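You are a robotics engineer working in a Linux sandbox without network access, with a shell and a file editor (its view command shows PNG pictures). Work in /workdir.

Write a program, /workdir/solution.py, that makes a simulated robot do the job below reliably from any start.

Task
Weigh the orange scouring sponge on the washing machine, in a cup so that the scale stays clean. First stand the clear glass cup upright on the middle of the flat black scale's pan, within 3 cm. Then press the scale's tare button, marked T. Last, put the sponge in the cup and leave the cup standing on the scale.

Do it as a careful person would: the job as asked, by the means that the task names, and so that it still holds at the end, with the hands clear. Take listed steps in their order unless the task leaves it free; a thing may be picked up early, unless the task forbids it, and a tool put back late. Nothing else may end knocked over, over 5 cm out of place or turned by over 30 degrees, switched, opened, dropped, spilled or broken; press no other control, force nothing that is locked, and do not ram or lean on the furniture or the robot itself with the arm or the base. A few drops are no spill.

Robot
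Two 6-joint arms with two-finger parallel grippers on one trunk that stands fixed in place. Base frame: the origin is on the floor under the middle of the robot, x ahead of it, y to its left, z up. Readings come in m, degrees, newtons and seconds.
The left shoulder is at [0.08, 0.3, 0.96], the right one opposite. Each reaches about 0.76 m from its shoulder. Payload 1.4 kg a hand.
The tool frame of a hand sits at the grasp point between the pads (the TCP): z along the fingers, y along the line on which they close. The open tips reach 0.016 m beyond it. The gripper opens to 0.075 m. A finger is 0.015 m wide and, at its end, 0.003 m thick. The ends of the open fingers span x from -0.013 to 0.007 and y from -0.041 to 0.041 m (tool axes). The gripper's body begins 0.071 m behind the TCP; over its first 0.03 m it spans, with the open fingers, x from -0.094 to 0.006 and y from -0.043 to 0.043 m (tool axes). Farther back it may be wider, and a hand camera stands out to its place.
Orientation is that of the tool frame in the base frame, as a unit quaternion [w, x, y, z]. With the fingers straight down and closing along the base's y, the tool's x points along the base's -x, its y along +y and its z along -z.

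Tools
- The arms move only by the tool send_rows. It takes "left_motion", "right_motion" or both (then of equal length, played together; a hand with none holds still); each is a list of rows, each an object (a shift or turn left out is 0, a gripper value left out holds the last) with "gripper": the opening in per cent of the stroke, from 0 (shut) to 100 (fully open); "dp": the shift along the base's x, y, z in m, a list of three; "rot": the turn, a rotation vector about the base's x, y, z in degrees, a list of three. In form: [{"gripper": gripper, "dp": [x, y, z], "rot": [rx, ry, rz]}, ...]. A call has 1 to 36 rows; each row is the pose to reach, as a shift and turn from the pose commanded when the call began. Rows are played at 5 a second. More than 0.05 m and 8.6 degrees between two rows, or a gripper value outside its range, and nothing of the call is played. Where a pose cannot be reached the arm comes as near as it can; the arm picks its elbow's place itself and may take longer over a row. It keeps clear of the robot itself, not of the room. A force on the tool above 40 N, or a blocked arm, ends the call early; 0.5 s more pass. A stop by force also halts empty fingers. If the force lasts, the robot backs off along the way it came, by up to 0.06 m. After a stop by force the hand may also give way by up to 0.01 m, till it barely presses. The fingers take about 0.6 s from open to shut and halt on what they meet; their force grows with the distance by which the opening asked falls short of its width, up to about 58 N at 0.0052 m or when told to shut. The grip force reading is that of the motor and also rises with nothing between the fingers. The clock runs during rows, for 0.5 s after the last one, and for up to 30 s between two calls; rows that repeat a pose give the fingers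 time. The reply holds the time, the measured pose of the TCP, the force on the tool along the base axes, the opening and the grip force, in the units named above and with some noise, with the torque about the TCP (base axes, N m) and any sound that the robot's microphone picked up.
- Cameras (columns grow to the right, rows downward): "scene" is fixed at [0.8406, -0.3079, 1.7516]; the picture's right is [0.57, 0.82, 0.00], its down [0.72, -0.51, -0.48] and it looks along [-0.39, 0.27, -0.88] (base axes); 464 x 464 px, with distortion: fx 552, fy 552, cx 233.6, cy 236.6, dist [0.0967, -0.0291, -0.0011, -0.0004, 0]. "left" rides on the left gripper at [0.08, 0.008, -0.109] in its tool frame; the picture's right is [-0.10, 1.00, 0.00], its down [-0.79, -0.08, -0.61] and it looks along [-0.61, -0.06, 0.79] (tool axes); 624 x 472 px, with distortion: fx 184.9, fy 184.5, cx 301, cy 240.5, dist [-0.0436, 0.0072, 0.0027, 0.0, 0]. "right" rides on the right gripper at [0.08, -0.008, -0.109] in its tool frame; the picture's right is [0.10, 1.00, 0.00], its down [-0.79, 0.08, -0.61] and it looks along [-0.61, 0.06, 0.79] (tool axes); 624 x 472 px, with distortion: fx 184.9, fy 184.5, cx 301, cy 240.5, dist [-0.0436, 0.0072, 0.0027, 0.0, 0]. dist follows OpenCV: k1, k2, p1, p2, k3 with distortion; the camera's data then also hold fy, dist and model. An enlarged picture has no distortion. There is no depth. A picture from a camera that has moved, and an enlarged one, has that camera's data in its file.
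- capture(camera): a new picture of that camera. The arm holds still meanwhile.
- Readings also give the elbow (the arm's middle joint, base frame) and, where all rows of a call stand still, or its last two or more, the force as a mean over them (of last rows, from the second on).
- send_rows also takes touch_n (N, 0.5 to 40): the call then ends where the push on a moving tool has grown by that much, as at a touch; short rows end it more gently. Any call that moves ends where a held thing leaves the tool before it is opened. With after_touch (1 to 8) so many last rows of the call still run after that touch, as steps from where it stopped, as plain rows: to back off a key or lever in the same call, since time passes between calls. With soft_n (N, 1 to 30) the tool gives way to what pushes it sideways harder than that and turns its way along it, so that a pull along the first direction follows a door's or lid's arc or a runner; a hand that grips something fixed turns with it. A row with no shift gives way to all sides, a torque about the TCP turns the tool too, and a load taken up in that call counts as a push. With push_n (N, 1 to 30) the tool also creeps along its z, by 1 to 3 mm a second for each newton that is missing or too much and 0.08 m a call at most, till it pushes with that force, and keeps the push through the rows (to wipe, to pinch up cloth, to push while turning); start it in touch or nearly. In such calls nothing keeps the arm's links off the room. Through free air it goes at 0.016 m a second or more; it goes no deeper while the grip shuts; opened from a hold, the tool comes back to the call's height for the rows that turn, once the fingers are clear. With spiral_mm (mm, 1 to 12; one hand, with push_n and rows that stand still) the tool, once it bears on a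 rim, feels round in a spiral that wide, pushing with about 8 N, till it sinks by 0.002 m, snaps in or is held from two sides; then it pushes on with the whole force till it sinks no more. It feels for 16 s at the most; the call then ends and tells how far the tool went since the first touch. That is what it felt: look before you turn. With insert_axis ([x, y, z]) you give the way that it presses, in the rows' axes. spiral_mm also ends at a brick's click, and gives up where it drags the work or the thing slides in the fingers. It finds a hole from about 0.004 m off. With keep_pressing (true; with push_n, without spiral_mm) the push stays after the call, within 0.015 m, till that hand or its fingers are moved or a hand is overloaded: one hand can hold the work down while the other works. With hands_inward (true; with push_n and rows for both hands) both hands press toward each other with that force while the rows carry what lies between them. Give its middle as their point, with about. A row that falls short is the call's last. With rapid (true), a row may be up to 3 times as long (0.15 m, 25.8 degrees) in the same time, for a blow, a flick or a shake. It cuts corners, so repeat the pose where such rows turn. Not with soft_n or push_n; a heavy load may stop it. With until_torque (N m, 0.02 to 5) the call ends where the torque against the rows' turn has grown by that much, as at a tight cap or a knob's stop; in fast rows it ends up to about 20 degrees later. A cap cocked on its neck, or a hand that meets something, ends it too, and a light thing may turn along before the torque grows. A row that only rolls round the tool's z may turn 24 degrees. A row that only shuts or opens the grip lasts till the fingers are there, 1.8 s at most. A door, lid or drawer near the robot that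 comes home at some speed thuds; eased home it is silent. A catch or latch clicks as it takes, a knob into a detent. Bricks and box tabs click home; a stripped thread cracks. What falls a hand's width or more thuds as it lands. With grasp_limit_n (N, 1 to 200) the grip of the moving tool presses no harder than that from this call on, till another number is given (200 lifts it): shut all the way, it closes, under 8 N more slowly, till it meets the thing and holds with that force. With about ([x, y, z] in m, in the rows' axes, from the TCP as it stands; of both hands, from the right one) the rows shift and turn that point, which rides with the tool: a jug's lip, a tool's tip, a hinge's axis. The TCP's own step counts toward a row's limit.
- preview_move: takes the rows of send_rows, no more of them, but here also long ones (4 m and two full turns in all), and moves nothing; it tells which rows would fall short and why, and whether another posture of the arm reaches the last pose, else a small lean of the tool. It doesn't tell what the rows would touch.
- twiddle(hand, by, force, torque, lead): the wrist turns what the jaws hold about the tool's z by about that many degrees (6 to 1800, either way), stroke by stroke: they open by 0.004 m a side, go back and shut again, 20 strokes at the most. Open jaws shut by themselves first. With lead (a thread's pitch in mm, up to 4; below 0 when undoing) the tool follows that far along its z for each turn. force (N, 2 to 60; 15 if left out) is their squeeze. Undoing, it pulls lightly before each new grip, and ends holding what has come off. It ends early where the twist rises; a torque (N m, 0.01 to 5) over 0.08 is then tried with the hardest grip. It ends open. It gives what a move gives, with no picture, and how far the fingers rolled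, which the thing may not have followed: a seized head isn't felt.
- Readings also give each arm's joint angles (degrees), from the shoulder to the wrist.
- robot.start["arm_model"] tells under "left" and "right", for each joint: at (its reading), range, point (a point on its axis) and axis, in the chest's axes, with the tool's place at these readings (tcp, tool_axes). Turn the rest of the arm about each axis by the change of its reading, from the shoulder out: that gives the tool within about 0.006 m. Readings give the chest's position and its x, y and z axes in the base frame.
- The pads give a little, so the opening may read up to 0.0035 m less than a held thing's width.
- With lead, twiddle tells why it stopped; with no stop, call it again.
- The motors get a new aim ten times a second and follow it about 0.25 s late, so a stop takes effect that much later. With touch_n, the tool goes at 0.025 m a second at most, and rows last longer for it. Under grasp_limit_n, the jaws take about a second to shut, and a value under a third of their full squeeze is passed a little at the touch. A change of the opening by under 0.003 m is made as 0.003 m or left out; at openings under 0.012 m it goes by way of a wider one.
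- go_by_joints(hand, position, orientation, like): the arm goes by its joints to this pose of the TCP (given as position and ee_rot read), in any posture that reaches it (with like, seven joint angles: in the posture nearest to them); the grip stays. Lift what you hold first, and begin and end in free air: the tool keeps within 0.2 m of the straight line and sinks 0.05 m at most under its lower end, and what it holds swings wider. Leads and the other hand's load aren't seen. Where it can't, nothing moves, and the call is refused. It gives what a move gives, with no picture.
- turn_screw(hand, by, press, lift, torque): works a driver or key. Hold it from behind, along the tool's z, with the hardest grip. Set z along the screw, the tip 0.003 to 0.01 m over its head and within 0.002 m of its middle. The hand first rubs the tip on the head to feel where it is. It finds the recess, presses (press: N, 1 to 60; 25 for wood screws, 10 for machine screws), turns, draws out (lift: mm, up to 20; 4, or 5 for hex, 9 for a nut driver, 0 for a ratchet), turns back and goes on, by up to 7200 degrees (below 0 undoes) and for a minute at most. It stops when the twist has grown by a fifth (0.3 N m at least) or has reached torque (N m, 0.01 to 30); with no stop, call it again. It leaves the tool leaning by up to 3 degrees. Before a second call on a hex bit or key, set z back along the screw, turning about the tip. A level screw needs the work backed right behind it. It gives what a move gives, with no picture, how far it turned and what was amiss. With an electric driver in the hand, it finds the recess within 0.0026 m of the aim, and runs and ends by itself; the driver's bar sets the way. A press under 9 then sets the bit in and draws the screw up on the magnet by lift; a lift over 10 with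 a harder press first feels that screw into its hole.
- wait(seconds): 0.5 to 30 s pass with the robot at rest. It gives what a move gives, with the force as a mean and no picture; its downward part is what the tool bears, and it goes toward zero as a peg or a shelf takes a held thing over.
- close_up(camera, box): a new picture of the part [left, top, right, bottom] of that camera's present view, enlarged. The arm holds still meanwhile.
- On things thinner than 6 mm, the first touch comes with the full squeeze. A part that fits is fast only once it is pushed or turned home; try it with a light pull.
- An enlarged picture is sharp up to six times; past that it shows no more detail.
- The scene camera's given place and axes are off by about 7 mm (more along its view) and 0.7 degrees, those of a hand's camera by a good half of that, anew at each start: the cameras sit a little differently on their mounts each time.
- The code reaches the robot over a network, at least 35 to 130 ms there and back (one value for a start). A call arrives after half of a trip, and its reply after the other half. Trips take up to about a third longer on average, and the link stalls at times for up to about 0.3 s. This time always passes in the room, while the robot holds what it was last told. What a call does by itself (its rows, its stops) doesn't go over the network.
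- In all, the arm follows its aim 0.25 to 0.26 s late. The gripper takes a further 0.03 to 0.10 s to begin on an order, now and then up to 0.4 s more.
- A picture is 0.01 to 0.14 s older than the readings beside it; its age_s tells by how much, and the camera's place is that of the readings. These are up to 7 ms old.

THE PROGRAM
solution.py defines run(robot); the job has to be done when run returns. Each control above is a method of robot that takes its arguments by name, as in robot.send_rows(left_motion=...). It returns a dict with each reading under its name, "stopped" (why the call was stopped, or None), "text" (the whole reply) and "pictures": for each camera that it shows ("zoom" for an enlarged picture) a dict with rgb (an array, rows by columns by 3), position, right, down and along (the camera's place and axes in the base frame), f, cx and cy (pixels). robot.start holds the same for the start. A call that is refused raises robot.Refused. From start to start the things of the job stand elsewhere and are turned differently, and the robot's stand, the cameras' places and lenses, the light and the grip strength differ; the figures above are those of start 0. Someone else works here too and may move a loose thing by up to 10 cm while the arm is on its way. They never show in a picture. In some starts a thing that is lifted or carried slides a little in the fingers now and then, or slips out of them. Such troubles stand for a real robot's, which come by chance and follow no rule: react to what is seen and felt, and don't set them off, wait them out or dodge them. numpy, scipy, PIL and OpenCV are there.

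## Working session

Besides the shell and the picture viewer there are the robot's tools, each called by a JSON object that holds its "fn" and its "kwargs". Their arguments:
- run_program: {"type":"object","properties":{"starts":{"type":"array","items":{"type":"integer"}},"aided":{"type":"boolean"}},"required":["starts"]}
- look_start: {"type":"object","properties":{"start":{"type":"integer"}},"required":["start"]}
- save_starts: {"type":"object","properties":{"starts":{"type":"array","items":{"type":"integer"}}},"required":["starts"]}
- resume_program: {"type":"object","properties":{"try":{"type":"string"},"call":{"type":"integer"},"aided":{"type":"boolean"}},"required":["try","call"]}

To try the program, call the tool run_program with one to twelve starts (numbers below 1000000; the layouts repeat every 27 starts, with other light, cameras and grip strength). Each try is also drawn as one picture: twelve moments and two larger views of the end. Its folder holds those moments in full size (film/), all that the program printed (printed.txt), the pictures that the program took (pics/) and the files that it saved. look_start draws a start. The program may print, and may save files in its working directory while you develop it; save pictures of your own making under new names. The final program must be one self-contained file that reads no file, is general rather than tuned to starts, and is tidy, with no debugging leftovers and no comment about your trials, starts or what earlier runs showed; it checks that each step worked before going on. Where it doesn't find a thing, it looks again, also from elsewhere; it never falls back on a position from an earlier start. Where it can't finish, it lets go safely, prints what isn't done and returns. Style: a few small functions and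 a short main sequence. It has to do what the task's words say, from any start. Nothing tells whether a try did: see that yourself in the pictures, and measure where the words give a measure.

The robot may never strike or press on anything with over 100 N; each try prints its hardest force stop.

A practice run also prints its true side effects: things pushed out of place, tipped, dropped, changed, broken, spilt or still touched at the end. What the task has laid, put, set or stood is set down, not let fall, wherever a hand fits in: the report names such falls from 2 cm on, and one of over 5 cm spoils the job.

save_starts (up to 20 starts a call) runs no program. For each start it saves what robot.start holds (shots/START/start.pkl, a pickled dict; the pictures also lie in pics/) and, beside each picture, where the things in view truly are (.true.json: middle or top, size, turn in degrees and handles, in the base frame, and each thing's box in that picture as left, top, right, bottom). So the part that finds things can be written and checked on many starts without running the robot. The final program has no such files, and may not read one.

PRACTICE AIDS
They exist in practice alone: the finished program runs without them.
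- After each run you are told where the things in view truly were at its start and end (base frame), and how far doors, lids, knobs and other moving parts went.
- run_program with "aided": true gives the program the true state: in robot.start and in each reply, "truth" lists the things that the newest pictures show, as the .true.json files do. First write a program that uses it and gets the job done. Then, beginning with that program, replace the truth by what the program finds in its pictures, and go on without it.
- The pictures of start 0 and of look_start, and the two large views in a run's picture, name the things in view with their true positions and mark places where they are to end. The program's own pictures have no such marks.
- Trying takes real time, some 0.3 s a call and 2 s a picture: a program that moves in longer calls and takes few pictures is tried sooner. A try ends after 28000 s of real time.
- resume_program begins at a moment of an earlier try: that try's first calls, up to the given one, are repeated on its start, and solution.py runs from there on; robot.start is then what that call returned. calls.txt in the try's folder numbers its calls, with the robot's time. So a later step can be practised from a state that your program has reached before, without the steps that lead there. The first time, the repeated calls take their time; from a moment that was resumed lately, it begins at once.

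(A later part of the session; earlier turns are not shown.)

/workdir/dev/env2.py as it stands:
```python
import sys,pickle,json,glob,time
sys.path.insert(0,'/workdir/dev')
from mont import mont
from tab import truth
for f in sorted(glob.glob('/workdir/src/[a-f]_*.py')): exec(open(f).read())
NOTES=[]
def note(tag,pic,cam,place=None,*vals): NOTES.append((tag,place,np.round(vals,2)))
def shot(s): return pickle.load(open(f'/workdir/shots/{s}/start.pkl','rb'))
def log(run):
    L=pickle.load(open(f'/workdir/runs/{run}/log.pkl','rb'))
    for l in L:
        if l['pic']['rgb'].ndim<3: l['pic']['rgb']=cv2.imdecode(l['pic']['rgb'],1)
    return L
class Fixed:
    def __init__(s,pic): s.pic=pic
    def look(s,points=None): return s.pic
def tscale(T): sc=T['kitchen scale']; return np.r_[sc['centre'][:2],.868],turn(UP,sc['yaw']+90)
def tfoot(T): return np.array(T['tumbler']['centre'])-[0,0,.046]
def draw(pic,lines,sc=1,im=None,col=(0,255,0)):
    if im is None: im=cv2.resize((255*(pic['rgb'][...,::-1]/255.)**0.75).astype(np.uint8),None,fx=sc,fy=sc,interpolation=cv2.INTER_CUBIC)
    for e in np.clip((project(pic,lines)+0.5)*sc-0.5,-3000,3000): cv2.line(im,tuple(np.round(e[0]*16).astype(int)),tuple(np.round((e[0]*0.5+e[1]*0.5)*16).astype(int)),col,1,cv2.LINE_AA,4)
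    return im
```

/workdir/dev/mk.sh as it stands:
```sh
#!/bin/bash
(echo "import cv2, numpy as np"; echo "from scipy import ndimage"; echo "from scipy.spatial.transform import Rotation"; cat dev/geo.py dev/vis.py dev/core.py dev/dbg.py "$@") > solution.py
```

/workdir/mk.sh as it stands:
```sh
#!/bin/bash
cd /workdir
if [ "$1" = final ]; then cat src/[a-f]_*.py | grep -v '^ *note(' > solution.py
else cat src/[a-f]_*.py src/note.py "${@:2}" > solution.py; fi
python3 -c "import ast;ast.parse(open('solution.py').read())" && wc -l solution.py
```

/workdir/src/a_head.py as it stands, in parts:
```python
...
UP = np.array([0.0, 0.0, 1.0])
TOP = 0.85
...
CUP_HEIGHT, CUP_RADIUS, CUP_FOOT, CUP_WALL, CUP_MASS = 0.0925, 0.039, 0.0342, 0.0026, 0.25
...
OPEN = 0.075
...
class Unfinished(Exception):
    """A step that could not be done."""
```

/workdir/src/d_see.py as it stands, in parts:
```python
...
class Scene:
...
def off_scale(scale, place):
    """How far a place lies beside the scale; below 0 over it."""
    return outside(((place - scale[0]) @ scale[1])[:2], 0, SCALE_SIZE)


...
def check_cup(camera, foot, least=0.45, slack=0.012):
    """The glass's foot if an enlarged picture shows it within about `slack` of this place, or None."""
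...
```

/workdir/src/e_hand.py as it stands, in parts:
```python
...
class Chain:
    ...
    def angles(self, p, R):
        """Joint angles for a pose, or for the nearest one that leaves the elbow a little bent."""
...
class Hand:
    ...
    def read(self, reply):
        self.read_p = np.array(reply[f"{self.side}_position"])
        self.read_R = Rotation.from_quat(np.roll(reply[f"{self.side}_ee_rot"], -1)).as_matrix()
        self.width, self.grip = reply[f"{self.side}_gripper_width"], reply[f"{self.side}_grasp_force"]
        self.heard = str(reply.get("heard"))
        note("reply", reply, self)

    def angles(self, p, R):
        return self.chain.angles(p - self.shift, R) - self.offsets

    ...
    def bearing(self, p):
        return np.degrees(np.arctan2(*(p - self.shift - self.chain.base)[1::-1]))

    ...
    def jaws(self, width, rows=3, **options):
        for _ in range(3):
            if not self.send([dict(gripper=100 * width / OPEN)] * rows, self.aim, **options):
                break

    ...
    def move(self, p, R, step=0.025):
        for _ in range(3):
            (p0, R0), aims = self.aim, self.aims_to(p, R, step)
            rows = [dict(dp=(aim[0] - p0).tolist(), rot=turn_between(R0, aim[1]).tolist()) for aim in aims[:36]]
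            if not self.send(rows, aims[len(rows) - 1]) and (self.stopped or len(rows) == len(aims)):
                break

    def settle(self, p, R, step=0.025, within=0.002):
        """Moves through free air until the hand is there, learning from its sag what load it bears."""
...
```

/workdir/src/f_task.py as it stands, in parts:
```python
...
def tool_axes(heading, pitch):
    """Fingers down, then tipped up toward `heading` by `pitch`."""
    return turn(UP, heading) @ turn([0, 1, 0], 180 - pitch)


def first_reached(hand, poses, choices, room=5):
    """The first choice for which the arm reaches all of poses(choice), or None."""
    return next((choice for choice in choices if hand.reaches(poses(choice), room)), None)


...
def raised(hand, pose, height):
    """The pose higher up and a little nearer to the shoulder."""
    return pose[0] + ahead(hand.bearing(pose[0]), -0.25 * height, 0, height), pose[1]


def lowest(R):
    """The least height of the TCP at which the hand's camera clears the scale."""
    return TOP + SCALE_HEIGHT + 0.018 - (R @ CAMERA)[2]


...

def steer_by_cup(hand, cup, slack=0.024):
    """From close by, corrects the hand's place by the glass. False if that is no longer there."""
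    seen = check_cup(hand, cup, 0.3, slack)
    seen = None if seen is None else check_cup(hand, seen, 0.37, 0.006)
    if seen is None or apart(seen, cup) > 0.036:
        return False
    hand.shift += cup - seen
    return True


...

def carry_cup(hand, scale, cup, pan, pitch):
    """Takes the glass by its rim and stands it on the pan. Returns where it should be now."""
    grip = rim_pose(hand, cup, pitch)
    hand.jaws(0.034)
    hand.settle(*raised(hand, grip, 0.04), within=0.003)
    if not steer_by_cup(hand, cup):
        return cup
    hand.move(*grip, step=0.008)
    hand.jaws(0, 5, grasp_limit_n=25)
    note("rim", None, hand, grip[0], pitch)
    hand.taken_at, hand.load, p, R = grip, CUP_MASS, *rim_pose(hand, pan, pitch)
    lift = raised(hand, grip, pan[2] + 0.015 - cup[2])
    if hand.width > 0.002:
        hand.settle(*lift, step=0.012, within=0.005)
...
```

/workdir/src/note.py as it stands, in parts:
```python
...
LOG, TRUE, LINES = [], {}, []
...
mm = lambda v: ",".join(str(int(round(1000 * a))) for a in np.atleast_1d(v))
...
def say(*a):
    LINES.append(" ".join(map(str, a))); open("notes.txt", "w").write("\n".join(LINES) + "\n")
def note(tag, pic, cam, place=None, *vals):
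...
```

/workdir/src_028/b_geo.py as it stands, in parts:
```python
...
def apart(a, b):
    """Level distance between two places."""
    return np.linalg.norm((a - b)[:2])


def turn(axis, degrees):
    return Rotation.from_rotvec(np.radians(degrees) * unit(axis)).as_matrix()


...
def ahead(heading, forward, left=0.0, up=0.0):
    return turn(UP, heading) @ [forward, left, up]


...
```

{"fn": "run_program", "kwargs": {"starts": [26,0], "aided": true}}

```text
start 26: the program ran to its end; ended at 239 s after 208 calls; force stops 0; side effects: none; picture: runs/032_start26/film.png
truly, at the start (base frame, m): tumbler middle [0.78, -0.04, 0.896], turned 105.0 degrees; kitchen scale pan top [0.6, -0.147, 0.868], turned -135.0 degrees; kitchen scale tare button middle [0.487, -0.112, 0.869], slid to -0.0 (shut 0.0, open 0.002); scouring sponge middle [0.5, -0.255, 0.884]; tumbler top [0.78, -0.04, 0.862], turned 105.0 degrees; hand soap bottle middle [0.461, -0.359, 0.922], turned -135.0 degrees; soap basket middle [0.5, -0.257, 0.88], turned -123.0 degrees; hand soap pump middle [0.448, -0.372, 1.025], slid to -0.0 (shut 0.0, open 0.013); washing powder box middle [0.527, -0.416, 0.956], turned -135.0 degrees; kitchen scale middle [0.587, -0.134, 0.859], turned -135.0 degrees; washing machine programme dial middle [0.463, -0.031, 0.768], turned to 0.0 degrees (shut 0.0, open 300.0); rag box middle [0.693, -0.46, 0.951], turned -135.0 degrees; detergent drawer middle [0.644, 0.068, 0.767], slid to -0.0 (shut 0.0, open 0.13)
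truly, at the end (base frame, m): tumbler middle [0.804, -0.046, 0.896], turned 99.0 degrees; kitchen scale pan top [0.599, -0.147, 0.868], turned -135.0 degrees; kitchen scale tare button middle [0.487, -0.113, 0.869], slid to -0.0 (shut 0.0, open 0.002); scouring sponge middle [0.5, -0.255, 0.884]; tumbler top [0.804, -0.046, 0.862], turned 99.0 degrees; hand soap pump middle [0.448, -0.372, 1.025], slid to -0.0 (shut 0.0, open 0.013); hand soap bottle middle [0.461, -0.359, 0.922], turned -135.0 degrees; washing machine start button middle [0.288, -0.211, 0.776], slid to -0.0 (shut 0.0, open 0.004); soap basket middle [0.5, -0.257, 0.88], turned -123.0 degrees; washing powder box middle [0.527, -0.416, 0.956], turned -135.0 degrees; kitchen scale middle [0.586, -0.135, 0.859], turned -135.0 degrees; washing machine programme dial middle [0.463, -0.031, 0.768], turned to 0.0 degrees (shut 0.0, open 300.0)
truly, parts that move: kitchen scale tare button slides from 0 (shut) to 2 (open) mm: -0 at the start, -0 to -0 on the way, -0 at the end; hand soap pump slides from 0 (shut) to 13 (open) mm: -0 at the start, -0 to -0 on the way, -0 at the end; washing machine programme dial turns from 0 (shut) to 300 (open) degrees: 0 at the start, 0 to 0 on the way, 0 at the end; detergent drawer slides from 0 (shut) to 130 (open) mm: -0 at the start, -0 to -0 on the way, -0 at the end; washing machine start button slides from 0 (shut) to 4 (open) mm: -0 at the start, -0 to -0 on the way, -0 at the end
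Not done: experiment

start 0: the program ran to its end; ended at 316 s after 224 calls; force stops 0; side effects: tumbler tipped; picture: runs/032_start0/film.png
truly, at the start (base frame, m): tumbler middle [0.768, -0.049, 0.896], turned -52.0 degrees; kitchen scale pan top [0.6, -0.147, 0.868], turned -135.0 degrees; kitchen scale tare button middle [0.487, -0.112, 0.869], slid to -0.0 (shut 0.0, open 0.002); scouring sponge middle [0.5, -0.255, 0.884]; tumbler top [0.768, -0.049, 0.862], turned -52.0 degrees; hand soap bottle middle [0.461, -0.359, 0.922], turned -135.0 degrees; soap basket middle [0.5, -0.257, 0.88], turned -123.0 degrees; hand soap pump middle [0.448, -0.372, 1.025], slid to -0.0 (shut 0.0, open 0.013); washing powder box middle [0.527, -0.416, 0.956], turned -135.0 degrees; kitchen scale middle [0.587, -0.134, 0.859], turned -135.0 degrees; washing machine programme dial middle [0.463, -0.031, 0.768], turned to 0.0 degrees (shut 0.0, open 300.0); rag box middle [0.693, -0.46, 0.951], turned -135.0 degrees; detergent drawer middle [0.644, 0.068, 0.767], slid to -0.0 (shut 0.0, open 0.13)
truly, at the end (base frame, m): tumbler middle [0.628, -0.09, 0.905], turned -63.0 degrees; kitchen scale pan top [0.596, -0.15, 0.868], turned -135.0 degrees; kitchen scale tare button middle [0.483, -0.115, 0.869], slid to -0.0 (shut 0.0, open 0.002); scouring sponge middle [0.5, -0.255, 0.884]; tumbler top [0.659, -0.075, 0.903], turned -63.0 degrees; hand soap pump middle [0.448, -0.372, 1.025], slid to -0.0 (shut 0.0, open 0.013); hand soap bottle middle [0.461, -0.359, 0.922], turned -135.0 degrees; washing machine start button middle [0.288, -0.211, 0.776], slid to -0.0 (shut 0.0, open 0.004); soap basket middle [0.5, -0.257, 0.88], turned -123.0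 degrees; washing powder box middle [0.527, -0.416, 0.956], turned -135.0 degrees; kitchen scale middle [0.583, -0.137, 0.859], turned -135.0 degrees; washing machine programme dial middle [0.463, -0.031, 0.768], turned to 0.0 degrees (shut 0.0, open 300.0)
truly, parts that move: kitchen scale tare button slides from 0 (shut) to 2 (open) mm: -0 at the start, -0 to -0 on the way, -0 at the end; hand soap pump slides from 0 (shut) to 13 (open) mm: -0 at the start, -0 to -0 on the way, -0 at the end; washing machine programme dial turns from 0 (shut) to 300 (open) degrees: 0 at the start, 0 to 0 on the way, 0 at the end; detergent drawer slides from 0 (shut) to 130 (open) mm: -0 at the start, -0 to -0 on the way, -0 at the end; washing machine start button slides from 0 (shut) to 4 (open) mm: -0 at the start, -0 to -0 on the way, -0 at the end
Not done: experiment
```

```bash
cd /workdir; grep -h "TRIAL\|!" runs/032_start26/notes.txt | cut -c1-230; echo; grep -h "TRIAL\|!" runs/032_start0/notes.txt | cut -c1-230
```

```text
TRIAL pitch 71 limit 3 elbow 12 tcp -20,4,76 pushed 4,-4,0 w 0.072 0.3 0.072 0.3 ejected 1,-1,0 pull -19,-2,-6 came 1,0,0 tilt 0 w 0.072 0.2 yaw 101.0 net 0,0,0
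TRIAL pitch 71 limit 8 elbow 6 tcp -26,3,80 pushed 2,-3,0 w 0.072 0.1 0.072 0.1 ejected 0,-1,0 pull -17,-2,-1 came 1,0,0 tilt 0 w 0.072 0.1 yaw 99.0 net 6,-5,0
TRIAL pitch 71 limit 15 elbow 8 tcp -33,0,72 pushed 2,-2,0 w 0.072 0.0 0.072 0.1 ejected 0,0,0 pull -18,-4,-4 came 0,0,0 tilt 0 w 0.072 0.1 yaw 99.0 net 9,-8,0
TRIAL pitch 75 limit 8 elbow 8 tcp -27,4,83 pushed 6,0,0 w 0.072 0.0 0.072 0.1 ejected 1,-1,0 pull -18,-5,-4 came 0,0,0 tilt 0 w 0.072 0.0 yaw 99.0 net 11,-10,0
TRIAL pitch 75 limit 3 elbow 6 tcp -37,-3,84 pushed 3,-1,0 w 0.072 0.1 0.072 0.1 ejected 0,-1,0 pull -18,-5,-2 came 0,0,0 tilt 0 w 0.072 0.0 yaw 99.0 net 18,-12,0
TRIAL pitch 71 limit 5 elbow 7 tcp -44,0,71 pushed 0,0,0 w 0.0709 0.0 0.0709 0.1 ejected 0,0,0 pull -19,-3,-4 came 0,0,0 tilt 0 w 0.0709 0.0 yaw 99.0 net 20,-14,0
TRIAL pitch 71 limit 8 elbow 9 tcp -48,1,72 pushed 0,0,0 w 0.072 0.1 0.072 0.0 ejected 0,0,0 pull -20,-3,-8 came 0,0,0 tilt 0 w 0.072 0.1 yaw 99.0 net 20,-14,0
TRIAL pitch 71 limit 3 elbow 7 tcp -45,1,80 pushed 0,0,0 w 0.0709 0.0 0.0709 0.0 ejected 0,0,0 pull -18,-4,-1 came 0,0,0 tilt 0 w 0.0709 0.0 yaw 99.0 net 20,-14,0

TRIAL pitch 69 limit 3 elbow 9 tcp -35,1,83 pushed 17,-2,0 w 0.0748 6.7 0.0748 6.7 ejected 0,0,0 pull -18,-1,-1 came -18,0,0 tilt 0 w 0.0748 7.0 yaw -53.0 net 0,0,0
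TRIAL pitch 69 limit 8 elbow 17 tcp -18,2,83 pushed 31,-1,0 w 0.0743 7.2 0.0743 6.8 ejected 0,0,0 pull -17,1,0 came -17,0,0 tilt 0 w 0.0743 6.8 yaw -53.0 net -22,-2,0
TRIAL pitch 69 limit 15 elbow 14 tcp -16,0,83 pushed 28,-1,0 w 0.0742 6.0 0.0741 16.4 ejected 0,0,0 pull -18,1,-1 came -18,0,0 tilt 0 w 0.0741 15.7 yaw -52.0 net -21,-3,0
TRIAL pitch 73 limit 8 elbow 21 tcp -20,1,85 pushed 35,0,2 w 0.075 6.0 0.075 5.8 ejected 0,1,0 pull -18,1,-1 came -18,-1,0 tilt 3 w 0.075 6.7 yaw -54.0 net -17,-5,0
TRIAL pitch 73 limit 3 elbow 28 tcp -20,1,86 pushed 35,0,0 w 0.075 6.2 0.075 6.2 ejected 1,0,0 pull -18,-1,-1 came -19,0,-1 tilt 2 w 0.075 5.9 yaw -54.0 net -23,-4,2
TRIAL pitch 69 limit 5 elbow 20 tcp -18,0,84 pushed 36,0,-2 w 0.075 6.1 0.075 5.6 ejected 0,-1,0 pull -17,1,0 came -17,1,0 tilt 0 w 0.075 6.2 yaw -54.0 net -23,-5,2
TRIAL pitch 69 limit 8 elbow 17 tcp -17,1,84 pushed 34,-1,-1 w 0.0748 6.4 0.0748 6.8 ejected 0,0,0 pull -18,0,-1 came -18,0,0 tilt 0 w 0.0748 6.4 yaw -54.0 net -21,-6,1
TRIAL pitch 69 limit 3 elbow 15 tcp -17,2,84 pushed 24,0,0 w 0.0739 6.3 0.0739 6.3 ejected 0,0,0 pull -19,1,-2 came -18,-1,0 tilt 0 w 0.0741 7.3 yaw -51.0 net -20,-6,0
```

```bash
cd /workdir; head -24 runs/032_start26/notes.txt | cut -c1-120; sed -n 4,24p runs/032_start26/trace.txt; echo; head -18 runs/032_start0/notes.txt | cut -c1-120;  sed -n 6,20p runs/032_start0/trace.txt
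```

```text
scale S 0.48 0.73 at 583,-132,868
mount H 0.96 -1.63 -5.16 -0.52
locate H 0.77 162.0 6.89 3.61 3.73 2.87 -1.84 -2.08
cups S 0.72 0.34 0.33
cup S 0.59 152.0 at 781,-38,862 err 1,2,12 tilt 0
locate H 0.99 74.0 1.64 0.36 4.85 -0.68 -0.76 0.07
cup H 0.61 152.0 at 774,-36,852 err -6,4,2 tilt 0
cup H 0.57 152.0 at 774,-44,852 err -6,-4,2 tilt 0
cup H 0.59 152.0 at 776,-42,851 err -4,-2,1 tilt 0
cup H 0.5 152.0 at 773,-40,855 err -7,0,5 tilt 0
cup H 0.54 152.0 at 773,-39,855 err -7,1,5 tilt 0
cup H 0.48 152.0 at 773,-34,853 err -7,6,3 tilt 0
cup H 0.47 152.0 at 773,-34,853 err -7,6,3 tilt 0
cup H 0.49 152.0 at 775,-30,853 err -5,10,3 tilt 0
cup H 0.5 152.0 at 775,-30,853 err -5,10,3 tilt 0
TRIAL pitch 71 limit 3 elbow 12 tcp -20,4,76 pushed 4,-4,0 w 0.072 0.3 0.072 0.3 ejected 1,-1,0 pull -19,-2,-6 came 1,0,
cup H 0.47 152.0 at 782,-40,852 err -5,3,2 tilt 0
cup H 0.47 152.0 at 782,-40,852 err -5,3,2 tilt 0
cup H 0.47 152.0 at 782,-32,855 err -5,12,5 tilt 0
cup H 0.47 152.0 at 782,-32,855 err -5,12,5 tilt 0
TRIAL pitch 71 limit 8 elbow 6 tcp -26,3,80 pushed 2,-3,0 w 0.072 0.1 0.072 0.1 ejected 0,-1,0 pull -17,-2,-1 came 1,0,0
cup H 0.48 152.0 at 783,-44,851 err -9,1,1 tilt 0
cup H 0.46 152.0 at 783,-44,851 err -9,1,1 tilt 0
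cup H 0.48 152.0 at 788,-32,854 err -4,13,4 tilt 0
5 t14.2 p 609,-104,1022 p-aim 145,69,0 load 0 dq [  1.5  17.3 -19.2 -23.6   1.2   2.8] q [19. 47. 23. 65.  1.  3.] J [19.3, 46.6, 0.0, 36.7, 51.1, 88.8, 2.9] w 75
7 t15.8 p 607,-104,1018 p-aim 0,1,-8 load 0 dq [ 0.1  0.9 -0.4  0.4 -0.2  0.2] q [19. 47. 23. 65.  1.  3.] J [19.3, 46.6, 0.0, 36.7, 51.1, 88.8, 2.9] w 75
7 t18.6 p 708,-60,993 p-aim 96,44,-28 load 0 dq [  1.1   4.5  19.  -51.1  -1.1  -0.6] q [20. 50. 42. 13.  0.  2.] J [20.3, 50.2, 0.0, 56.1, -0.3, 89.7, 2.1] w 75
9 t21.4 p 717,-56,947 p-aim 10,-3,-46 load 0 dq [-0.6  4.6  1.7 -5.6  0.4 -0.1] q [20. 55. 44.  8.  1.  2.] J [19.6, 55.0, 0.0, 57.4, -5.8, 88.8, 2.0] w 75
9 t22.9 p 719,-55,952 p-aim 1,1,0 load 28 dq [ 0.   0.3 -0.2 -0.5  0.1  0. ] q [19. 55. 43.  7.  1.  2.] J [19.5, 55.0, 0.0, 57.1, -6.6, 88.5, 1.8] w 75
11 t25.8 p 733,-50,930 p-aim 13,2,-23 load 28 dq [-0.2  5.2 -4.5 -0.9  0.   0. ] q [19. 60. 39.  6.  1.  2.] J [19.2, 59.8, 0.0, 52.8, -7.4, 88.5, 1.8] w 75
11 t27.1 p 731,-51,924 p-aim -2,0,-7 load 9 dq [ 0.1  0.2  0.6 -0.  -0.1 -0. ] q [19. 60. 40.  7.  2.  2.] J [19.2, 59.9, 0.0, 53.4, -7.2, 88.3, 1.7] w 75
11 t28.7 p 732,-51,925 p-aim -1,0,-3 load 28 dq [ 0.1  0.   0.6 -0.5 -0.1  0. ] q [19. 60. 40.  6.  2.  2.] J [19.2, 59.8, 0.0, 53.5, -7.5, 88.3, 1.7] w 75
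13 t31.0 p 744,-46,932 p-aim 10,7,2 load 28 dq [ 0.3  4.2 -8.5  4.3 -0.1  0.1] q [19. 64. 31. 11.  2.  2.] J [19.4, 63.9, 0.0, 44.3, -2.9, 88.4, 1.8] w 75
13 t32.5 p 743,-46,927 p-aim -1,1,-3 load 1 dq [ 0.2  0.1  0.2  0.2 -0.3  0.1] q [20. 64. 30. 11.  1.  2.] J [19.5, 64.3, 0.0, 44.2, -2.6, 88.7, 1.8] w 75
15 t34.6 p 746,-47,926 p-aim 3,6,0 load 1 dq [ 0.4  2.6 -5.3  2.9 -0.4  0. ] q [20. 67. 25. 14.  1.  2.] J [19.8, 66.8, 0.0, 39.1, 0.3, 89.0, 1.8] w 75
15 t36.8 p 754,-39,929 p-aim 9,8,2 load 1 dq [  0.3   6.9 -13.8   6.6   0.2  -0.2] q [20. 73. 12. 20.  1.  2.] J [20.2, 73.3, 0.0, 26.2, 6.1, 88.8, 1.7] w 75
15 t38.5 p 753,-38,930 p-aim -1,5,2 load 1 dq [ 0.3  0.7 -2.   1.4  0.5 -0.1] q [20. 74. 11. 21.  2.  2.] J [20.1, 73.4, 0.0, 25.3, 7.2, 88.5, 1.8] w 72
15 t40.9 p 736,-46,924 p-aim -19,-3,-3 load 1 dq [  0.4 -10.   20.1  -9.7  -0.7   0.2] q [20. 63. 33. 10.  0.  2.] J [20.2, 63.0, 0.0, 46.9, -3.6, 89.6, 2.2] w 72
15 t42.4 p 736,-49,922 p-aim 0,-4,-8 load 1 dq [-0.3 -0.2  1.9 -1.5 -0.1  0.1] q [20. 63. 34.  9.  1.  2.] J [20.0, 62.8, 0.0, 47.9, -4.6, 89.5, 2.1] w 72
16 t43.6 p 735,-47,922 p-aim 0,0,-2 load 1 dq [ 0.1  0.1 -0.1  0.4 -0.4  0.1] q [20. 63. 34. 10.  0.  2.] J [20.2, 62.8, 0.0, 47.7, -4.2, 89.6, 2.1] w 75
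16 t45.6 p 713,-55,923 p-aim -23,-9,-1 load 1 dq [-0.  -8.1 16.  -8.2 -0.2  0.2] q [20. 55. 50.  1.  1.  2.] J [20.2, 54.6, 0.0, 63.6, -12.7, 89.5, 2.2] w 75
16 t47.6 p 739,-54,929 p-aim 27,2,6 load 1 dq [ -0.7   8.1 -16.6   8.2   0.6  -0.1] q [19. 63. 33. 10.  1.  2.] J [19.4, 62.6, 0.0, 47.1, -4.1, 88.6, 1.9] w 75
18 t49.7 p 750,-49,930 p-aim 12,3,3 load 1 dq [ -0.    5.5 -11.    5.2  -0.    0. ] q [19. 68. 22. 15.  2.  2.] J [19.3, 68.2, 0.0, 36.1, 1.3, 88.4, 1.8] w 75
18 t51.1 p 748,-50,924 p-aim -2,0,-3 load -19 dq [ 0.1 -0.3  1.  -0.2 -0.1  0.1] q [19. 68. 23. 15.  2.  2.] J [19.2, 68.2, 0.0, 36.7, 1.5, 88.4, 1.7] w 75
18 t52.4 p 749,-49,926 p-aim -1,1,1 load 1 dq [ 0.1 -0.3  0.5 -0.4 -0.  -0. ] q [19. 68. 23. 15.  2.  2.] J [19.3, 68.2, 0.0, 36.5, 1.4, 88.4, 1.7] w 75

scale S 0.57 0.91 at 589,-131,868
mount H 0.99 -2.72 0.93 3.31
locate H 0.86 162.0 1.81 -2.97 -1.07 -2.15 0.05 0.67
cups S 0.76 0.43 0.43
cup S 0.69 152.0 at 772,-49,862 err 4,0,12 tilt 0
locate H 0.94 86.0 -1.58 3.54 2.49 -0.19 -0.33 -0.19
cup H 0.64 152.0 at 769,-47,854 err 1,2,4 tilt 0
cup H 0.37 152.0 at 786,-25,851 err 80,28,1 tilt 0
cup H 0.39 152.0 at 782,-25,847 err 76,28,-3 tilt 0
cup H 0.19 152.0 at 761,-63,868 err 55,-10,18 tilt 0
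cup H 0.2 152.0 at 778,-53,864 err 65,-1,14 tilt 0
cup H 0.2 152.0 at 777,-44,863 err 57,5,13 tilt 0
TRIAL pitch 69 limit 3 elbow 9 tcp -35,1,83 pushed 17,-2,0 w 0.0748 6.7 0.0748 6.7 ejected 0,0,0 pull -18,-1,-1 came -18
cup H 0.24 152.0 at 749,-57,859 err 51,1,8 tilt 1
cup H 0.23 152.0 at 747,-66,863 err 38,-12,13 tilt 0
TRIAL pitch 69 limit 8 elbow 17 tcp -18,2,83 pushed 31,-1,0 w 0.0743 7.2 0.0743 6.8 ejected 0,0,0 pull -17,1,0 came -17,
cup H 0.22 152.0 at 750,-58,864 err 52,1,14 tilt 0
cup H 0.23 152.0 at 748,-68,860 err 42,-12,10 tilt 0
7 t18.9 p 703,-72,984 p-aim 98,44,-44 load 0 dq [  0.9   6.1  16.3 -47.2  -0.4  -0.1] q [20. 51. 42. 19. -2. -1.] J [20.2, 51.0, 0.0, 55.3, 5.7, 92.2, -1.4] w 75
7 t20.6 p 704,-71,987 p-aim 1,0,0 load 16 dq [-0.1 -0.1  0.3 -0.6  0.  -0. ] q [20. 51. 42. 18. -2. -1.] J [20.2, 51.0, 0.0, 55.3, 4.9, 92.0, -1.4] w 75
9 t23.8 p 715,-67,959 p-aim 24,25,-37 load 16 dq [  1.5  11.3 -11.8  -0.7  -1.4   0.7] q [22. 62. 30. 18. -3. -1.] J [21.7, 62.2, 0.0, 43.2, 4.6, 93.4, -0.6] w 75
9 t25.3 p 714,-65,957 p-aim 1,2,8 load -50 dq [ 0.1 -0.3 -0.3 -0.5  0.1  0.2] q [22. 62. 30. 18. -3. -1.] J [21.8, 62.4, 0.0, 43.1, 4.6, 93.3, -0.6] w 75
9 t26.7 p 715,-65,955 p-aim 4,3,15 load -50 dq [ 0.1 -0.6 -0.1 -1.7  0.1  0.2] q [22. 62. 30. 18. -3. -1.] J [21.8, 62.4, 0.0, 43.6, 4.1, 93.3, -0.6] w 75
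9 t28.1 p 714,-65,955 p-aim 3,3,14 load -50 dq [ 0.1 -0.6 -0.4 -1.1  0.2  0.3] q [22. 62. 30. 18. -3. -1.] J [21.8, 62.5, 0.0, 43.3, 4.6, 93.3, -0.6] w 75
10 t30.9 p 729,-59,936 p-aim 18,9,-5 load -50 dq [  0.1   7.6 -11.7   1.5   0.2  -0. ] q [22. 71. 18. 21. -3. -1.] J [21.9, 70.7, 0.0, 31.9, 7.2, 93.4, -0.8] w 75
10 t32.6 p 730,-60,936 p-aim 5,2,21 load -50 dq [ 0.1 -0.9 -0.4 -1.9 -0.2 -0.1] q [22. 70. 19. 20. -4. -1.] J [21.8, 70.5, 0.0, 32.6, 6.3, 93.6, -1.0] w 75
10 t34.4 p 730,-61,937 p-aim 5,1,21 load -50 dq [-0.  -0.8 -0.8 -1.3 -0.  -0.2] q [22. 70. 19. 20. -3. -1.] J [21.7, 70.4, 0.0, 32.5, 6.6, 93.6, -1.0] w 75
10 t36.0 p 731,-62,937 p-aim 6,1,21 load -50 dq [-0.  -1.  -0.2 -2.2 -0.1 -0.2] q [22. 70. 20. 19. -4. -1.] J [21.7, 70.3, 0.0, 33.0, 5.8, 93.6, -1.0] w 75
11 t37.9 p 736,-59,933 p-aim 12,4,17 load -50 dq [ -0.    6.2 -14.1   5.2  -0.2  -0.1] q [22. 77.  6. 27. -4. -1.] J [21.7, 79.0, 0.0, 16.0, 14.7, 93.6, -1.0] w 75
11 t39.5 p 737,-59,937 p-aim 5,2,22 load -50 dq [ 0.  -1.1 -0.2 -1.8 -0.1 -0.1] q [22. 77.  6. 27. -3. -1.] J [21.7, 78.4, 0.0, 16.8, 14.1, 93.5, -1.0] w 75
11 t41.3 p 737,-58,937 p-aim 5,2,22 load -50 dq [ 0.  -1.9  1.5 -3.1 -0.1 -0.3] q [22. 76.  7. 25. -4. -1.] J [21.8, 76.7, 0.0, 20.5, 11.9, 93.6, -1.1] w 75
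11 t43.1 p 737,-58,937 p-aim 5,2,22 load -50 dq [ 0.  -1.3  0.4 -2.4 -0.2 -0.2] q [22. 77.  6. 26. -4. -1.] J [21.7, 78.0, 0.0, 17.6, 13.6, 93.6, -1.0] w 75
12 t45.4 p 737,-58,936 p-aim 5,2,22 load -50 dq [ 0.1 -1.4  0.8 -2.7 -0.3 -0.2] q [22. 77.  7. 26. -4. -1.] J [21.8, 76.9, 0.0, 19.9, 12.2, 93.6, -1.1] w 75
```

```bash
cd /workdir; cat dev/ov.py; python3 dev/ov.py 3 420 032_start0:6,7,8 032_start26:7,8,14
```

```text
exec(open('/workdir/dev/env2.py').read())
# usage: ov.py cols size RUN:idx,idx ...   (overlays of the fits)
S=int(sys.argv[2]); ims=[]
for a in sys.argv[3:]:
    run,idx=a.split(':'); L=log(run)
    for i,l in enumerate(L):
        if str(i) not in idx.split(',') and l['tag'] not in idx.split(','): continue
        pic=l['pic']; im=draw(pic,np.zeros((0,2,3)))
        if l['tag']=='cup': draw(pic,l['place']+cup_strokes(l['place'],pic['position']),im=im)
        if l['tag']=='sponge':
            A=turn(UP,l['truth']['soap basket']['yaw']+90); draw(pic,placed((l['place'],A),np.concatenate([rectangle(*p,.003) for p in (FOAM,PAD)])),im=im)
        h,w=im.shape[:2]; im=cv2.resize(im,(S,int(S*.76)),interpolation=cv2.INTER_AREA) if h!=w else np.pad(cv2.resize(im,(int(S*0.76),)*2,interpolation=cv2.INTER_AREA),((0,0),(0,S-int(S*0.76)),(0,0)))
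        cv2.putText(im,f"{run[9:]} {i} {l['tag']} {np.round(l['vals'][:1],2)}",(4,16),0,0.5,(0,255,255),1); ims.append(im)
cv2.imwrite('/workdir/dev/m.png',mont(ims,int(sys.argv[1])))
```

View /workdir/dev/m.png

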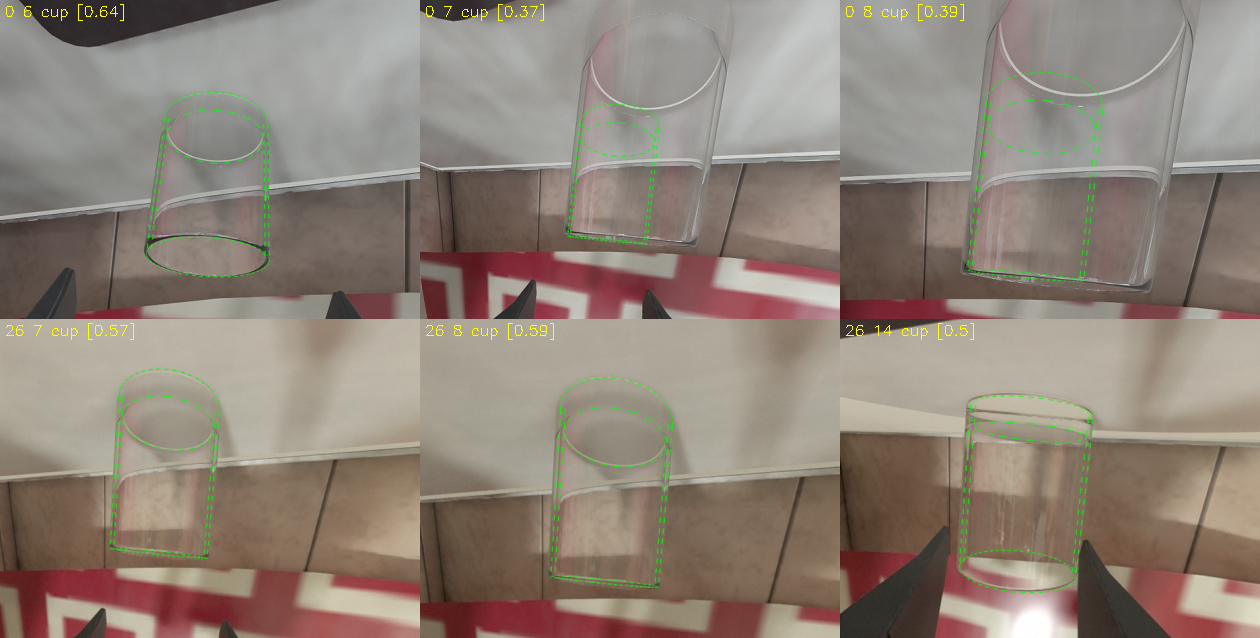

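```bash
cd /workdir
python3 - <<'E'
f='/workdir/src/f_task.py'; s=open(f).read()
a=s.index('def steer_by_cup'); b=s.index('def carry_cup')
s=s[:a]+'''def steer_by_cup(hand, cup, least=0.37, slack=0.024):
    """From close by, corrects the hand's place by the glass. False if that is no longer there."""
    seen = check_cup(hand, cup, least - 0.05, slack)
    seen = None if seen is None else check_cup(hand, seen, least, 0.006)
    if seen is None or apart(seen, cup) > 0.036:
        return False
    hand.shift += cup - seen
    return True


def flank_pose(hand, cup, back, up=0.0):
    """The open fingers that far short of the glass's middle, as low as the camera allows.

    The elbow stays all but straight and the hand closes in by tipping up, since it strays least that way."""
    heading = hand.bearing(cup)

    def pose(pitch):
        R = tool_axes(heading, pitch)
        return np.r_[cup[:2], max(TOP + 0.07, lowest(R) - 0.003)] + ahead(heading, -back, 0, up), R
    return pose(first_reached(hand, lambda pitch: [pose(pitch)], np.arange(60, 76, 0.1), 4) or 76)


def pinch_flanks(hand, cup):
    """Closes in till both fingertips meet the glass, which is a little wider than they open. True if they hold it."""
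    for back, up, least, slack in ((0.07, 0.065, 0.47, 0.024), (0.055, 0.02, 0.4, 0.015), (0.042, 0, 0.37, 0.012), (0.033, 0, 0.37, 0.009)):
        hand.settle(*flank_pose(hand, cup, back, up), step=0.012, within=0.003)
        if not steer_by_cup(hand, cup, least, slack):
            return False
        note("near", None, hand, flank_pose(hand, cup, back, up)[0], back)
    hand.settle(*flank_pose(hand, cup, 0.031), step=0.004)
    for back in (0.022, 0.017, 0.012):
        hand.jaws(OPEN)
        hand.move(*flank_pose(hand, cup, back), step=0.002)
        hand.jaws(0.071, 5, grasp_limit_n=3)
        note("drag", None, hand, flank_pose(hand, cup, back)[0], np.degrees(np.arccos(-hand.R[2, 2])), back, 1000 * hand.width)
        if hand.grip > 2 and hand.width > 0.0735:
            return True
    return hand.grip > 2


def draw_nearer(hand, scale, cup):
    """Draws a glass that is too far for a grip on its rim toward the robot, clear of the scale."""
    heading = hand.bearing(cup)
    hand.jaws(OPEN)
    if pinch_flanks(hand, cup):
        pulls = [ahead(heading + side, -0.045) for side in sorted(range(-75, 76, 5), key=abs)]
        pull = max(pulls, key=lambda pull: min(off_scale(scale, cup + pull), CUP_FOOT + 0.02))
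        hand.move(hand.p + pull + 0.002 * UP, hand.R, step=0.004)
        note("drag2", None, hand, cup)
        cup = cup + pull
    hand.jaws(OPEN)
    hand.move(hand.p + ahead(heading, -0.035, 0, 0.04), hand.R)
    return cup


'''+s[b:]
s=s.replace('''    hand.settle(*raised(hand, grip, 0.04), within=0.003)
    if not steer_by_cup(hand, cup):''','''    hand.settle(*raised(hand, grip, 0.04), within=0.003)
    if not steer_by_cup(hand, cup, 0.45):''')
open(f,'w').write(s)
E
cat > dev/e17.py <<'E'


def draw_nearer(hand, scale, cup):
    heading = hand.bearing(cup); A = turn(UP, heading)
    def true():
        Scene(hand.robot); return np.array(TRUE["tumbler"]["centre"])
    t0 = true(); c0 = cup.copy(); hand.jaws(OPEN)
    for k in range(4):
        ta = true(); cup = c0 + (ta - t0) * [1, 1, 0]
        held = pinch_flanks(hand, cup)
        tc = true(); w, g, p, R = hand.width, hand.grip, hand.p, hand.R; q = hand.chain.angles(hand.read_p, hand.read_R)[2]
        if apart(tc, ta) > 0.04:
            say("TRIAL moved by someone", held); hand.move(hand.p + ahead(heading, -0.035, 0, 0.04), hand.R); break
        hand.move(p + ahead(heading, -0.025) + 0.002 * UP, R, step=0.004)
        td = true(); w3, g3 = hand.width, hand.grip
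        if g3 > 2: hand.move(hand.p + ahead(heading, max(0, (A.T @ (t0 - td))[0])), R, step=0.004)
        say("TRIAL", held, "elbow", round(q), "tcp", mm(A.T @ (p - cup)), "pushed", mm(A.T @ (tc - ta)), "w", round(w, 4), g,
            "came", mm(A.T @ (td - tc)), "tilt", TRUE["tumbler"]["tilt"], "w", round(w3, 4), g3, "net", mm(A.T @ (ta - t0)))
        hand.jaws(OPEN); hand.move(hand.p + ahead(heading, -0.035, 0, 0.04), hand.R)
    raise Unfinished("experiment")
E
bash mk.sh dbg dev/e17.py
```

```text
999 solution.py
```

{"fn": "run_program", "kwargs": {"starts": [26,27], "aided": true}}

```text
start 26: the program ran to its end; ended at 159 s after 126 calls; force stops 0; side effects: tumbler broken; tumbler was dropped, not set down; picture: runs/033_start26/film.png
truly, at the start (base frame, m): tumbler middle [0.78, -0.04, 0.896], turned 105.0 degrees; kitchen scale pan top [0.6, -0.147, 0.868], turned -135.0 degrees; kitchen scale tare button middle [0.487, -0.112, 0.869], slid to -0.0 (shut 0.0, open 0.002); scouring sponge middle [0.5, -0.255, 0.884]; tumbler top [0.78, -0.04, 0.862], turned 105.0 degrees; hand soap bottle middle [0.461, -0.359, 0.922], turned -135.0 degrees; soap basket middle [0.5, -0.257, 0.88], turned -123.0 degrees; hand soap pump middle [0.448, -0.372, 1.025], slid to -0.0 (shut 0.0, open 0.013); washing powder box middle [0.527, -0.416, 0.956], turned -135.0 degrees; kitchen scale middle [0.587, -0.134, 0.859], turned -135.0 degrees; washing machine programme dial middle [0.463, -0.031, 0.768], turned to 0.0 degrees (shut 0.0, open 300.0); rag box middle [0.693, -0.46, 0.951], turned -135.0 degrees; detergent drawer middle [0.644, 0.068, 0.767], slid to -0.0 (shut 0.0, open 0.13)
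truly, at the end (base frame, m): tumbler middle [-82.298, -93.552, -60.045], turned -154.0 degrees; kitchen scale pan top [0.6, -0.147, 0.868], turned -135.0 degrees; kitchen scale tare button middle [0.487, -0.113, 0.869], slid to -0.0 (shut 0.0, open 0.002); scouring sponge middle [0.5, -0.255, 0.884]; hand soap pump middle [0.448, -0.372, 1.025], slid to -0.0 (shut 0.0, open 0.013); hand soap bottle middle [0.461, -0.359, 0.922], turned -135.0 degrees; washing machine start button middle [0.288, -0.211, 0.776], slid to -0.0 (shut 0.0, open 0.004); soap basket middle [0.5, -0.257, 0.88], turned -123.0 degrees; washing powder box middle [0.527, -0.416, 0.956], turned -135.0 degrees; kitchen scale middle [0.587, -0.134, 0.859], turned -135.0 degrees; washing machine programme dial middle [0.463, -0.031, 0.768], turned to 0.0 degrees (shut 0.0, open 300.0)
truly, parts that move: kitchen scale tare button slides from 0 (shut) to 2 (open) mm: -0 at the start, -0 to -0 on the way, -0 at the end; hand soap pump slides from 0 (shut) to 13 (open) mm: -0 at the start, -0 to -0 on the way, -0 at the end; washing machine programme dial turns from 0 (shut) to 300 (open) degrees: 0 at the start, 0 to 0 on the way, 0 at the end; detergent drawer slides from 0 (shut) to 130 (open) mm: -0 at the start, -0 to -0 on the way, -0 at the end; washing machine start button slides from 0 (shut) to 4 (open) mm: -0 at the start, -0 to -0 on the way, -0 at the end
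Not done: experiment

start 27: the program ran to its end; ended at 30 s after 23 calls; force stops 0; side effects: none; picture: runs/033_start27/film.png
truly, at the start (base frame, m): tumbler middle [0.768, -0.049, 0.896], turned -52.0 degrees; kitchen scale pan top [0.6, -0.147, 0.868], turned -135.0 degrees; kitchen scale tare button middle [0.487, -0.112, 0.869], slid to -0.0 (shut 0.0, open 0.002); scouring sponge middle [0.5, -0.255, 0.884]; tumbler top [0.768, -0.049, 0.862], turned -52.0 degrees; hand soap bottle middle [0.461, -0.359, 0.922], turned -135.0 degrees; soap basket middle [0.5, -0.257, 0.88], turned -123.0 degrees; hand soap pump middle [0.448, -0.372, 1.025], slid to -0.0 (shut 0.0, open 0.013); washing powder box middle [0.527, -0.416, 0.956], turned -135.0 degrees; kitchen scale middle [0.587, -0.134, 0.859], turned -135.0 degrees; washing machine programme dial middle [0.463, -0.031, 0.768], turned to 0.0 degrees (shut 0.0, open 300.0); rag box middle [0.693, -0.46, 0.951], turned -135.0 degrees; detergent drawer middle [0.644, 0.068, 0.767], slid to -0.0 (shut 0.0, open 0.13)
truly, at the end (base frame, m): tumbler middle [0.72, -0.018, 0.896], turned -52.0 degrees; kitchen scale pan top [0.6, -0.147, 0.868], turned -135.0 degrees; kitchen scale tare button middle [0.487, -0.112, 0.869], slid to -0.0 (shut 0.0, open 0.002); scouring sponge middle [0.5, -0.255, 0.884]; tumbler top [0.72, -0.018, 0.862], turned -52.0 degrees; hand soap pump middle [0.448, -0.372, 1.025], slid to -0.0 (shut 0.0, open 0.013); hand soap bottle middle [0.461, -0.359, 0.922], turned -135.0 degrees; washing machine start button middle [0.288, -0.211, 0.776], slid to -0.0 (shut 0.0, open 0.004); soap basket middle [0.5, -0.257, 0.88], turned -123.0 degrees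; washing powder box middle [0.527, -0.416, 0.956], turned -135.0 degrees; kitchen scale middle [0.587, -0.134, 0.859], turned -135.0 degrees; washing machine programme dial middle [0.463, -0.031, 0.768], turned to 0.0 degrees (shut 0.0, open 300.0)
truly, parts that move: kitchen scale tare button slides from 0 (shut) to 2 (open) mm: -0 at the start, -0 to -0 on the way, -0 at the end; hand soap pump slides from 0 (shut) to 13 (open) mm: -0 at the start, -0 to -0 on the way, -0 at the end; washing machine programme dial turns from 0 (shut) to 300 (open) degrees: 0 at the start, 0 to 0 on the way, 0 at the end; detergent drawer slides from 0 (shut) to 130 (open) mm: -0 at the start, -0 to -0 on the way, -0 at the end; washing machine start button slides from 0 (shut) to 4 (open) mm: -0 at the start, -0 to -0 on the way, -0 at the end
Not done: experiment
```

```bash
cd /workdir; for s in 26 27; do grep -h "TRIAL\|!\|drag" runs/033_start$s/notes.txt | cut -c1-150; grep "^cup H" runs/033_start$s/notes.txt | awk '{printf "%s@%s ", $3,$6}'; echo; done
```

```text
drag H 72.22 0.02 74.5 off -2,-1,-5 w 74 g 6.2 F [-6. -2.  0.] L -12
TRIAL True elbow 11 tcp -24,0,75 pushed 1,0,0 w 0.0745 6.2 came -16,9,0 tilt 0 w 0.0745 5.6 net 0,0,0
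drag H 71.74 0.02 74.7 off 1,-1,-3 w 75 g 6.4 F [4. 2. 1.] L 20
TRIAL True elbow 13 tcp -22,-1,72 pushed 2,0,0 w 0.0747 6.4 came -19,9,0 tilt 0 w 0.0745 5.9 net -4,8,0
drag H 69.68 0.02 73.3 off -1,-2,-6 w 73 g 6.7 F [-5. -2.  0.] L -25
drag H 70.33 0.02 73.3 off -4,-3,-11 w 73 g 6.8 F [6. 2. 1.] L -25
drag H 70.5 0.01 73.3 off -9,-6,-17 w 73 g 6.1 F [5. 2. 4.] L -25
TRIAL True elbow 13 tcp -22,-3,68 pushed 3,0,1 w 0.0733 6.1 came -18,9,-1 tilt 0 w 0.0733 6.3 net -6,17,0
TRIAL moved by someone False
   ! 159.0 None crash w 75
0.6@774,-36,853 0.52@775,-27,855 0.57@775,-26,856 0.43@780,-35,853 0.5@777,-35,853 0.47@773,-35,854 0.47@774,-35,854 0.51@774,-35,852 0.49@774,-35,852 0.54@773,-30,856 0.59@768,-31,850 0.47@768,-30,853 0.51@768,-30,853 0.47@768,-29,854 0.49@768,-29,854 0.45@768,-30,854 0.5@768,-30,852 0.55@766,-26,847 0.57@764,-25,851 0.43@763,-22,851 0.48@765,-20,853 0.49@759,-21,856 0.51@760,-22,853 0.47@763,-21,854 0.48@762,-21,854 0.22@728,-32,878 
TRIAL moved by someone False
0.65@756,-63,852 0.28@788,-67,866 
```

```bash
cd /workdir; tail -14 runs/033_start26/trace.txt | cut -c1-110; ls runs/033_start26/film; python3 - <<'E'
import cv2,glob,numpy as np,pickle
L=pickle.load(open('/workdir/runs/033_start26/log.pkl','rb')); print([(i,l['tag'],l['truth']['tumbler']['centre'],l['truth']['tumbler']['tilt']) for i,l in enumerate(L)][-3:])
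F=sorted(glob.glob('/workdir/runs/033_start26/film/*'))[-4:]
cv2.imwrite('/workdir/dev/m.png',np.hstack([cv2.imread(f)[:,120:520] for f in F]))
E
```

```text
49 t129.3 p 743,-31,920 p-aim -3,-2,-8 load -25 dq [-0.1 -0.   0.2  1.8 -0.1  0.1] q [22. 74. 10. 22.  1.  2.]
49 t132.5 p 743,-32,920 p-aim -3,-3,-8 load -25 dq [-0.1 -1.2  2.6  0.3 -0.1  0.1] q [22. 73. 13. 20.  1.  2.]
49 t134.1 p 743,-32,920 p-aim -7,-5,-14 load -25 dq [-0.1 -1.3  2.2  3.3 -0.1  0.1] q [22. 73. 13. 20.  1.  2.
50 t136.7 p 719,-46,916 p-aim -31,-19,-18 load -25 dq [ -0.4 -14.3  27.9  -8.8  -0.3   0.2] q [22. 60. 38.  8.
50 t139.2 p 735,-35,918 p-aim 17,6,-1 load -25 dq [ -0.1   7.6 -14.7   7.    0.4  -0.1] q [22. 68. 23. 16.  1.
51 t140.4 p 735,-35,918 p-aim -3,5,5 load -25 dq [ 0.5 -0.4 -0.3  0.7 -0.2  0.1] q [22. 68. 23. 16.  1.  2.] J
51 t142.1 p 693,-51,920 p-aim -44,-11,7 load -25 dq [  0.5 -13.9  20.9  -1.7  -0.2   0.2] q [22. 55. 44. 13.  
51 t145.0 p 644,-55,954 p-aim -55,-7,-2 load -25 dq [ 1.3 -6.1 -0.2 21.1  0.  -0.1] q [24. 47. 42. 32.  1.  2.
51 t146.8 p 651,-52,970 p-aim -2,-2,-13 load 160 dq [-0.1  0.7  0.4  0.7  0.1  0.1] q [24. 47. 42. 30.  1.  2.
51 t148.4 p 654,-51,977 p-aim -5,-3,-26 load 251 dq [-0.   1.1  1.1  1.6 -0.2  0. ] q [24. 46. 42. 29.  1.  2.
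51 t149.8 p 654,-51,982 p-aim -6,-4,-32 load 298 dq [-0.1  1.3  1.   2.7  0.  -0.1] q [24. 46. 42. 29.  1.  2.
53 t152.3 p 620,-64,1022 p-aim -41,-18,4 load 318 dq [ 0.1 -9.   9.6  5.1 -0.2  0.1] q [24. 36. 50. 31.  1.  2
53 t153.7 p 259,300,1009 p-aim -1,0,-1 load 0 dq [-0.   0.   0.2  0.  -0.  -0. ] q [ -0. -19.  99.  85.   0.  
53 t159.0 p 260,-299,1013 p-aim -361,-242,-51 load 318 dq [-20.8 -54.6  47.6  56.2  -0.7   2.9] q [  3. -20.  
00_0s.png
01_9s.png
02_21s.png
03_39s.png
04_47s.png
05_65s.png
06_84s.png
07_92s.png
08_110s.png
09_133s.png
10_150s.png
11_159s.png
[(29, 'cup', [0.769, -0.026, 0.896], 0), (30, 'cup', [0.769, -0.026, 0.896], 0), (31, 'cup', [0.684, -0.025, 0.958], 2)]
```

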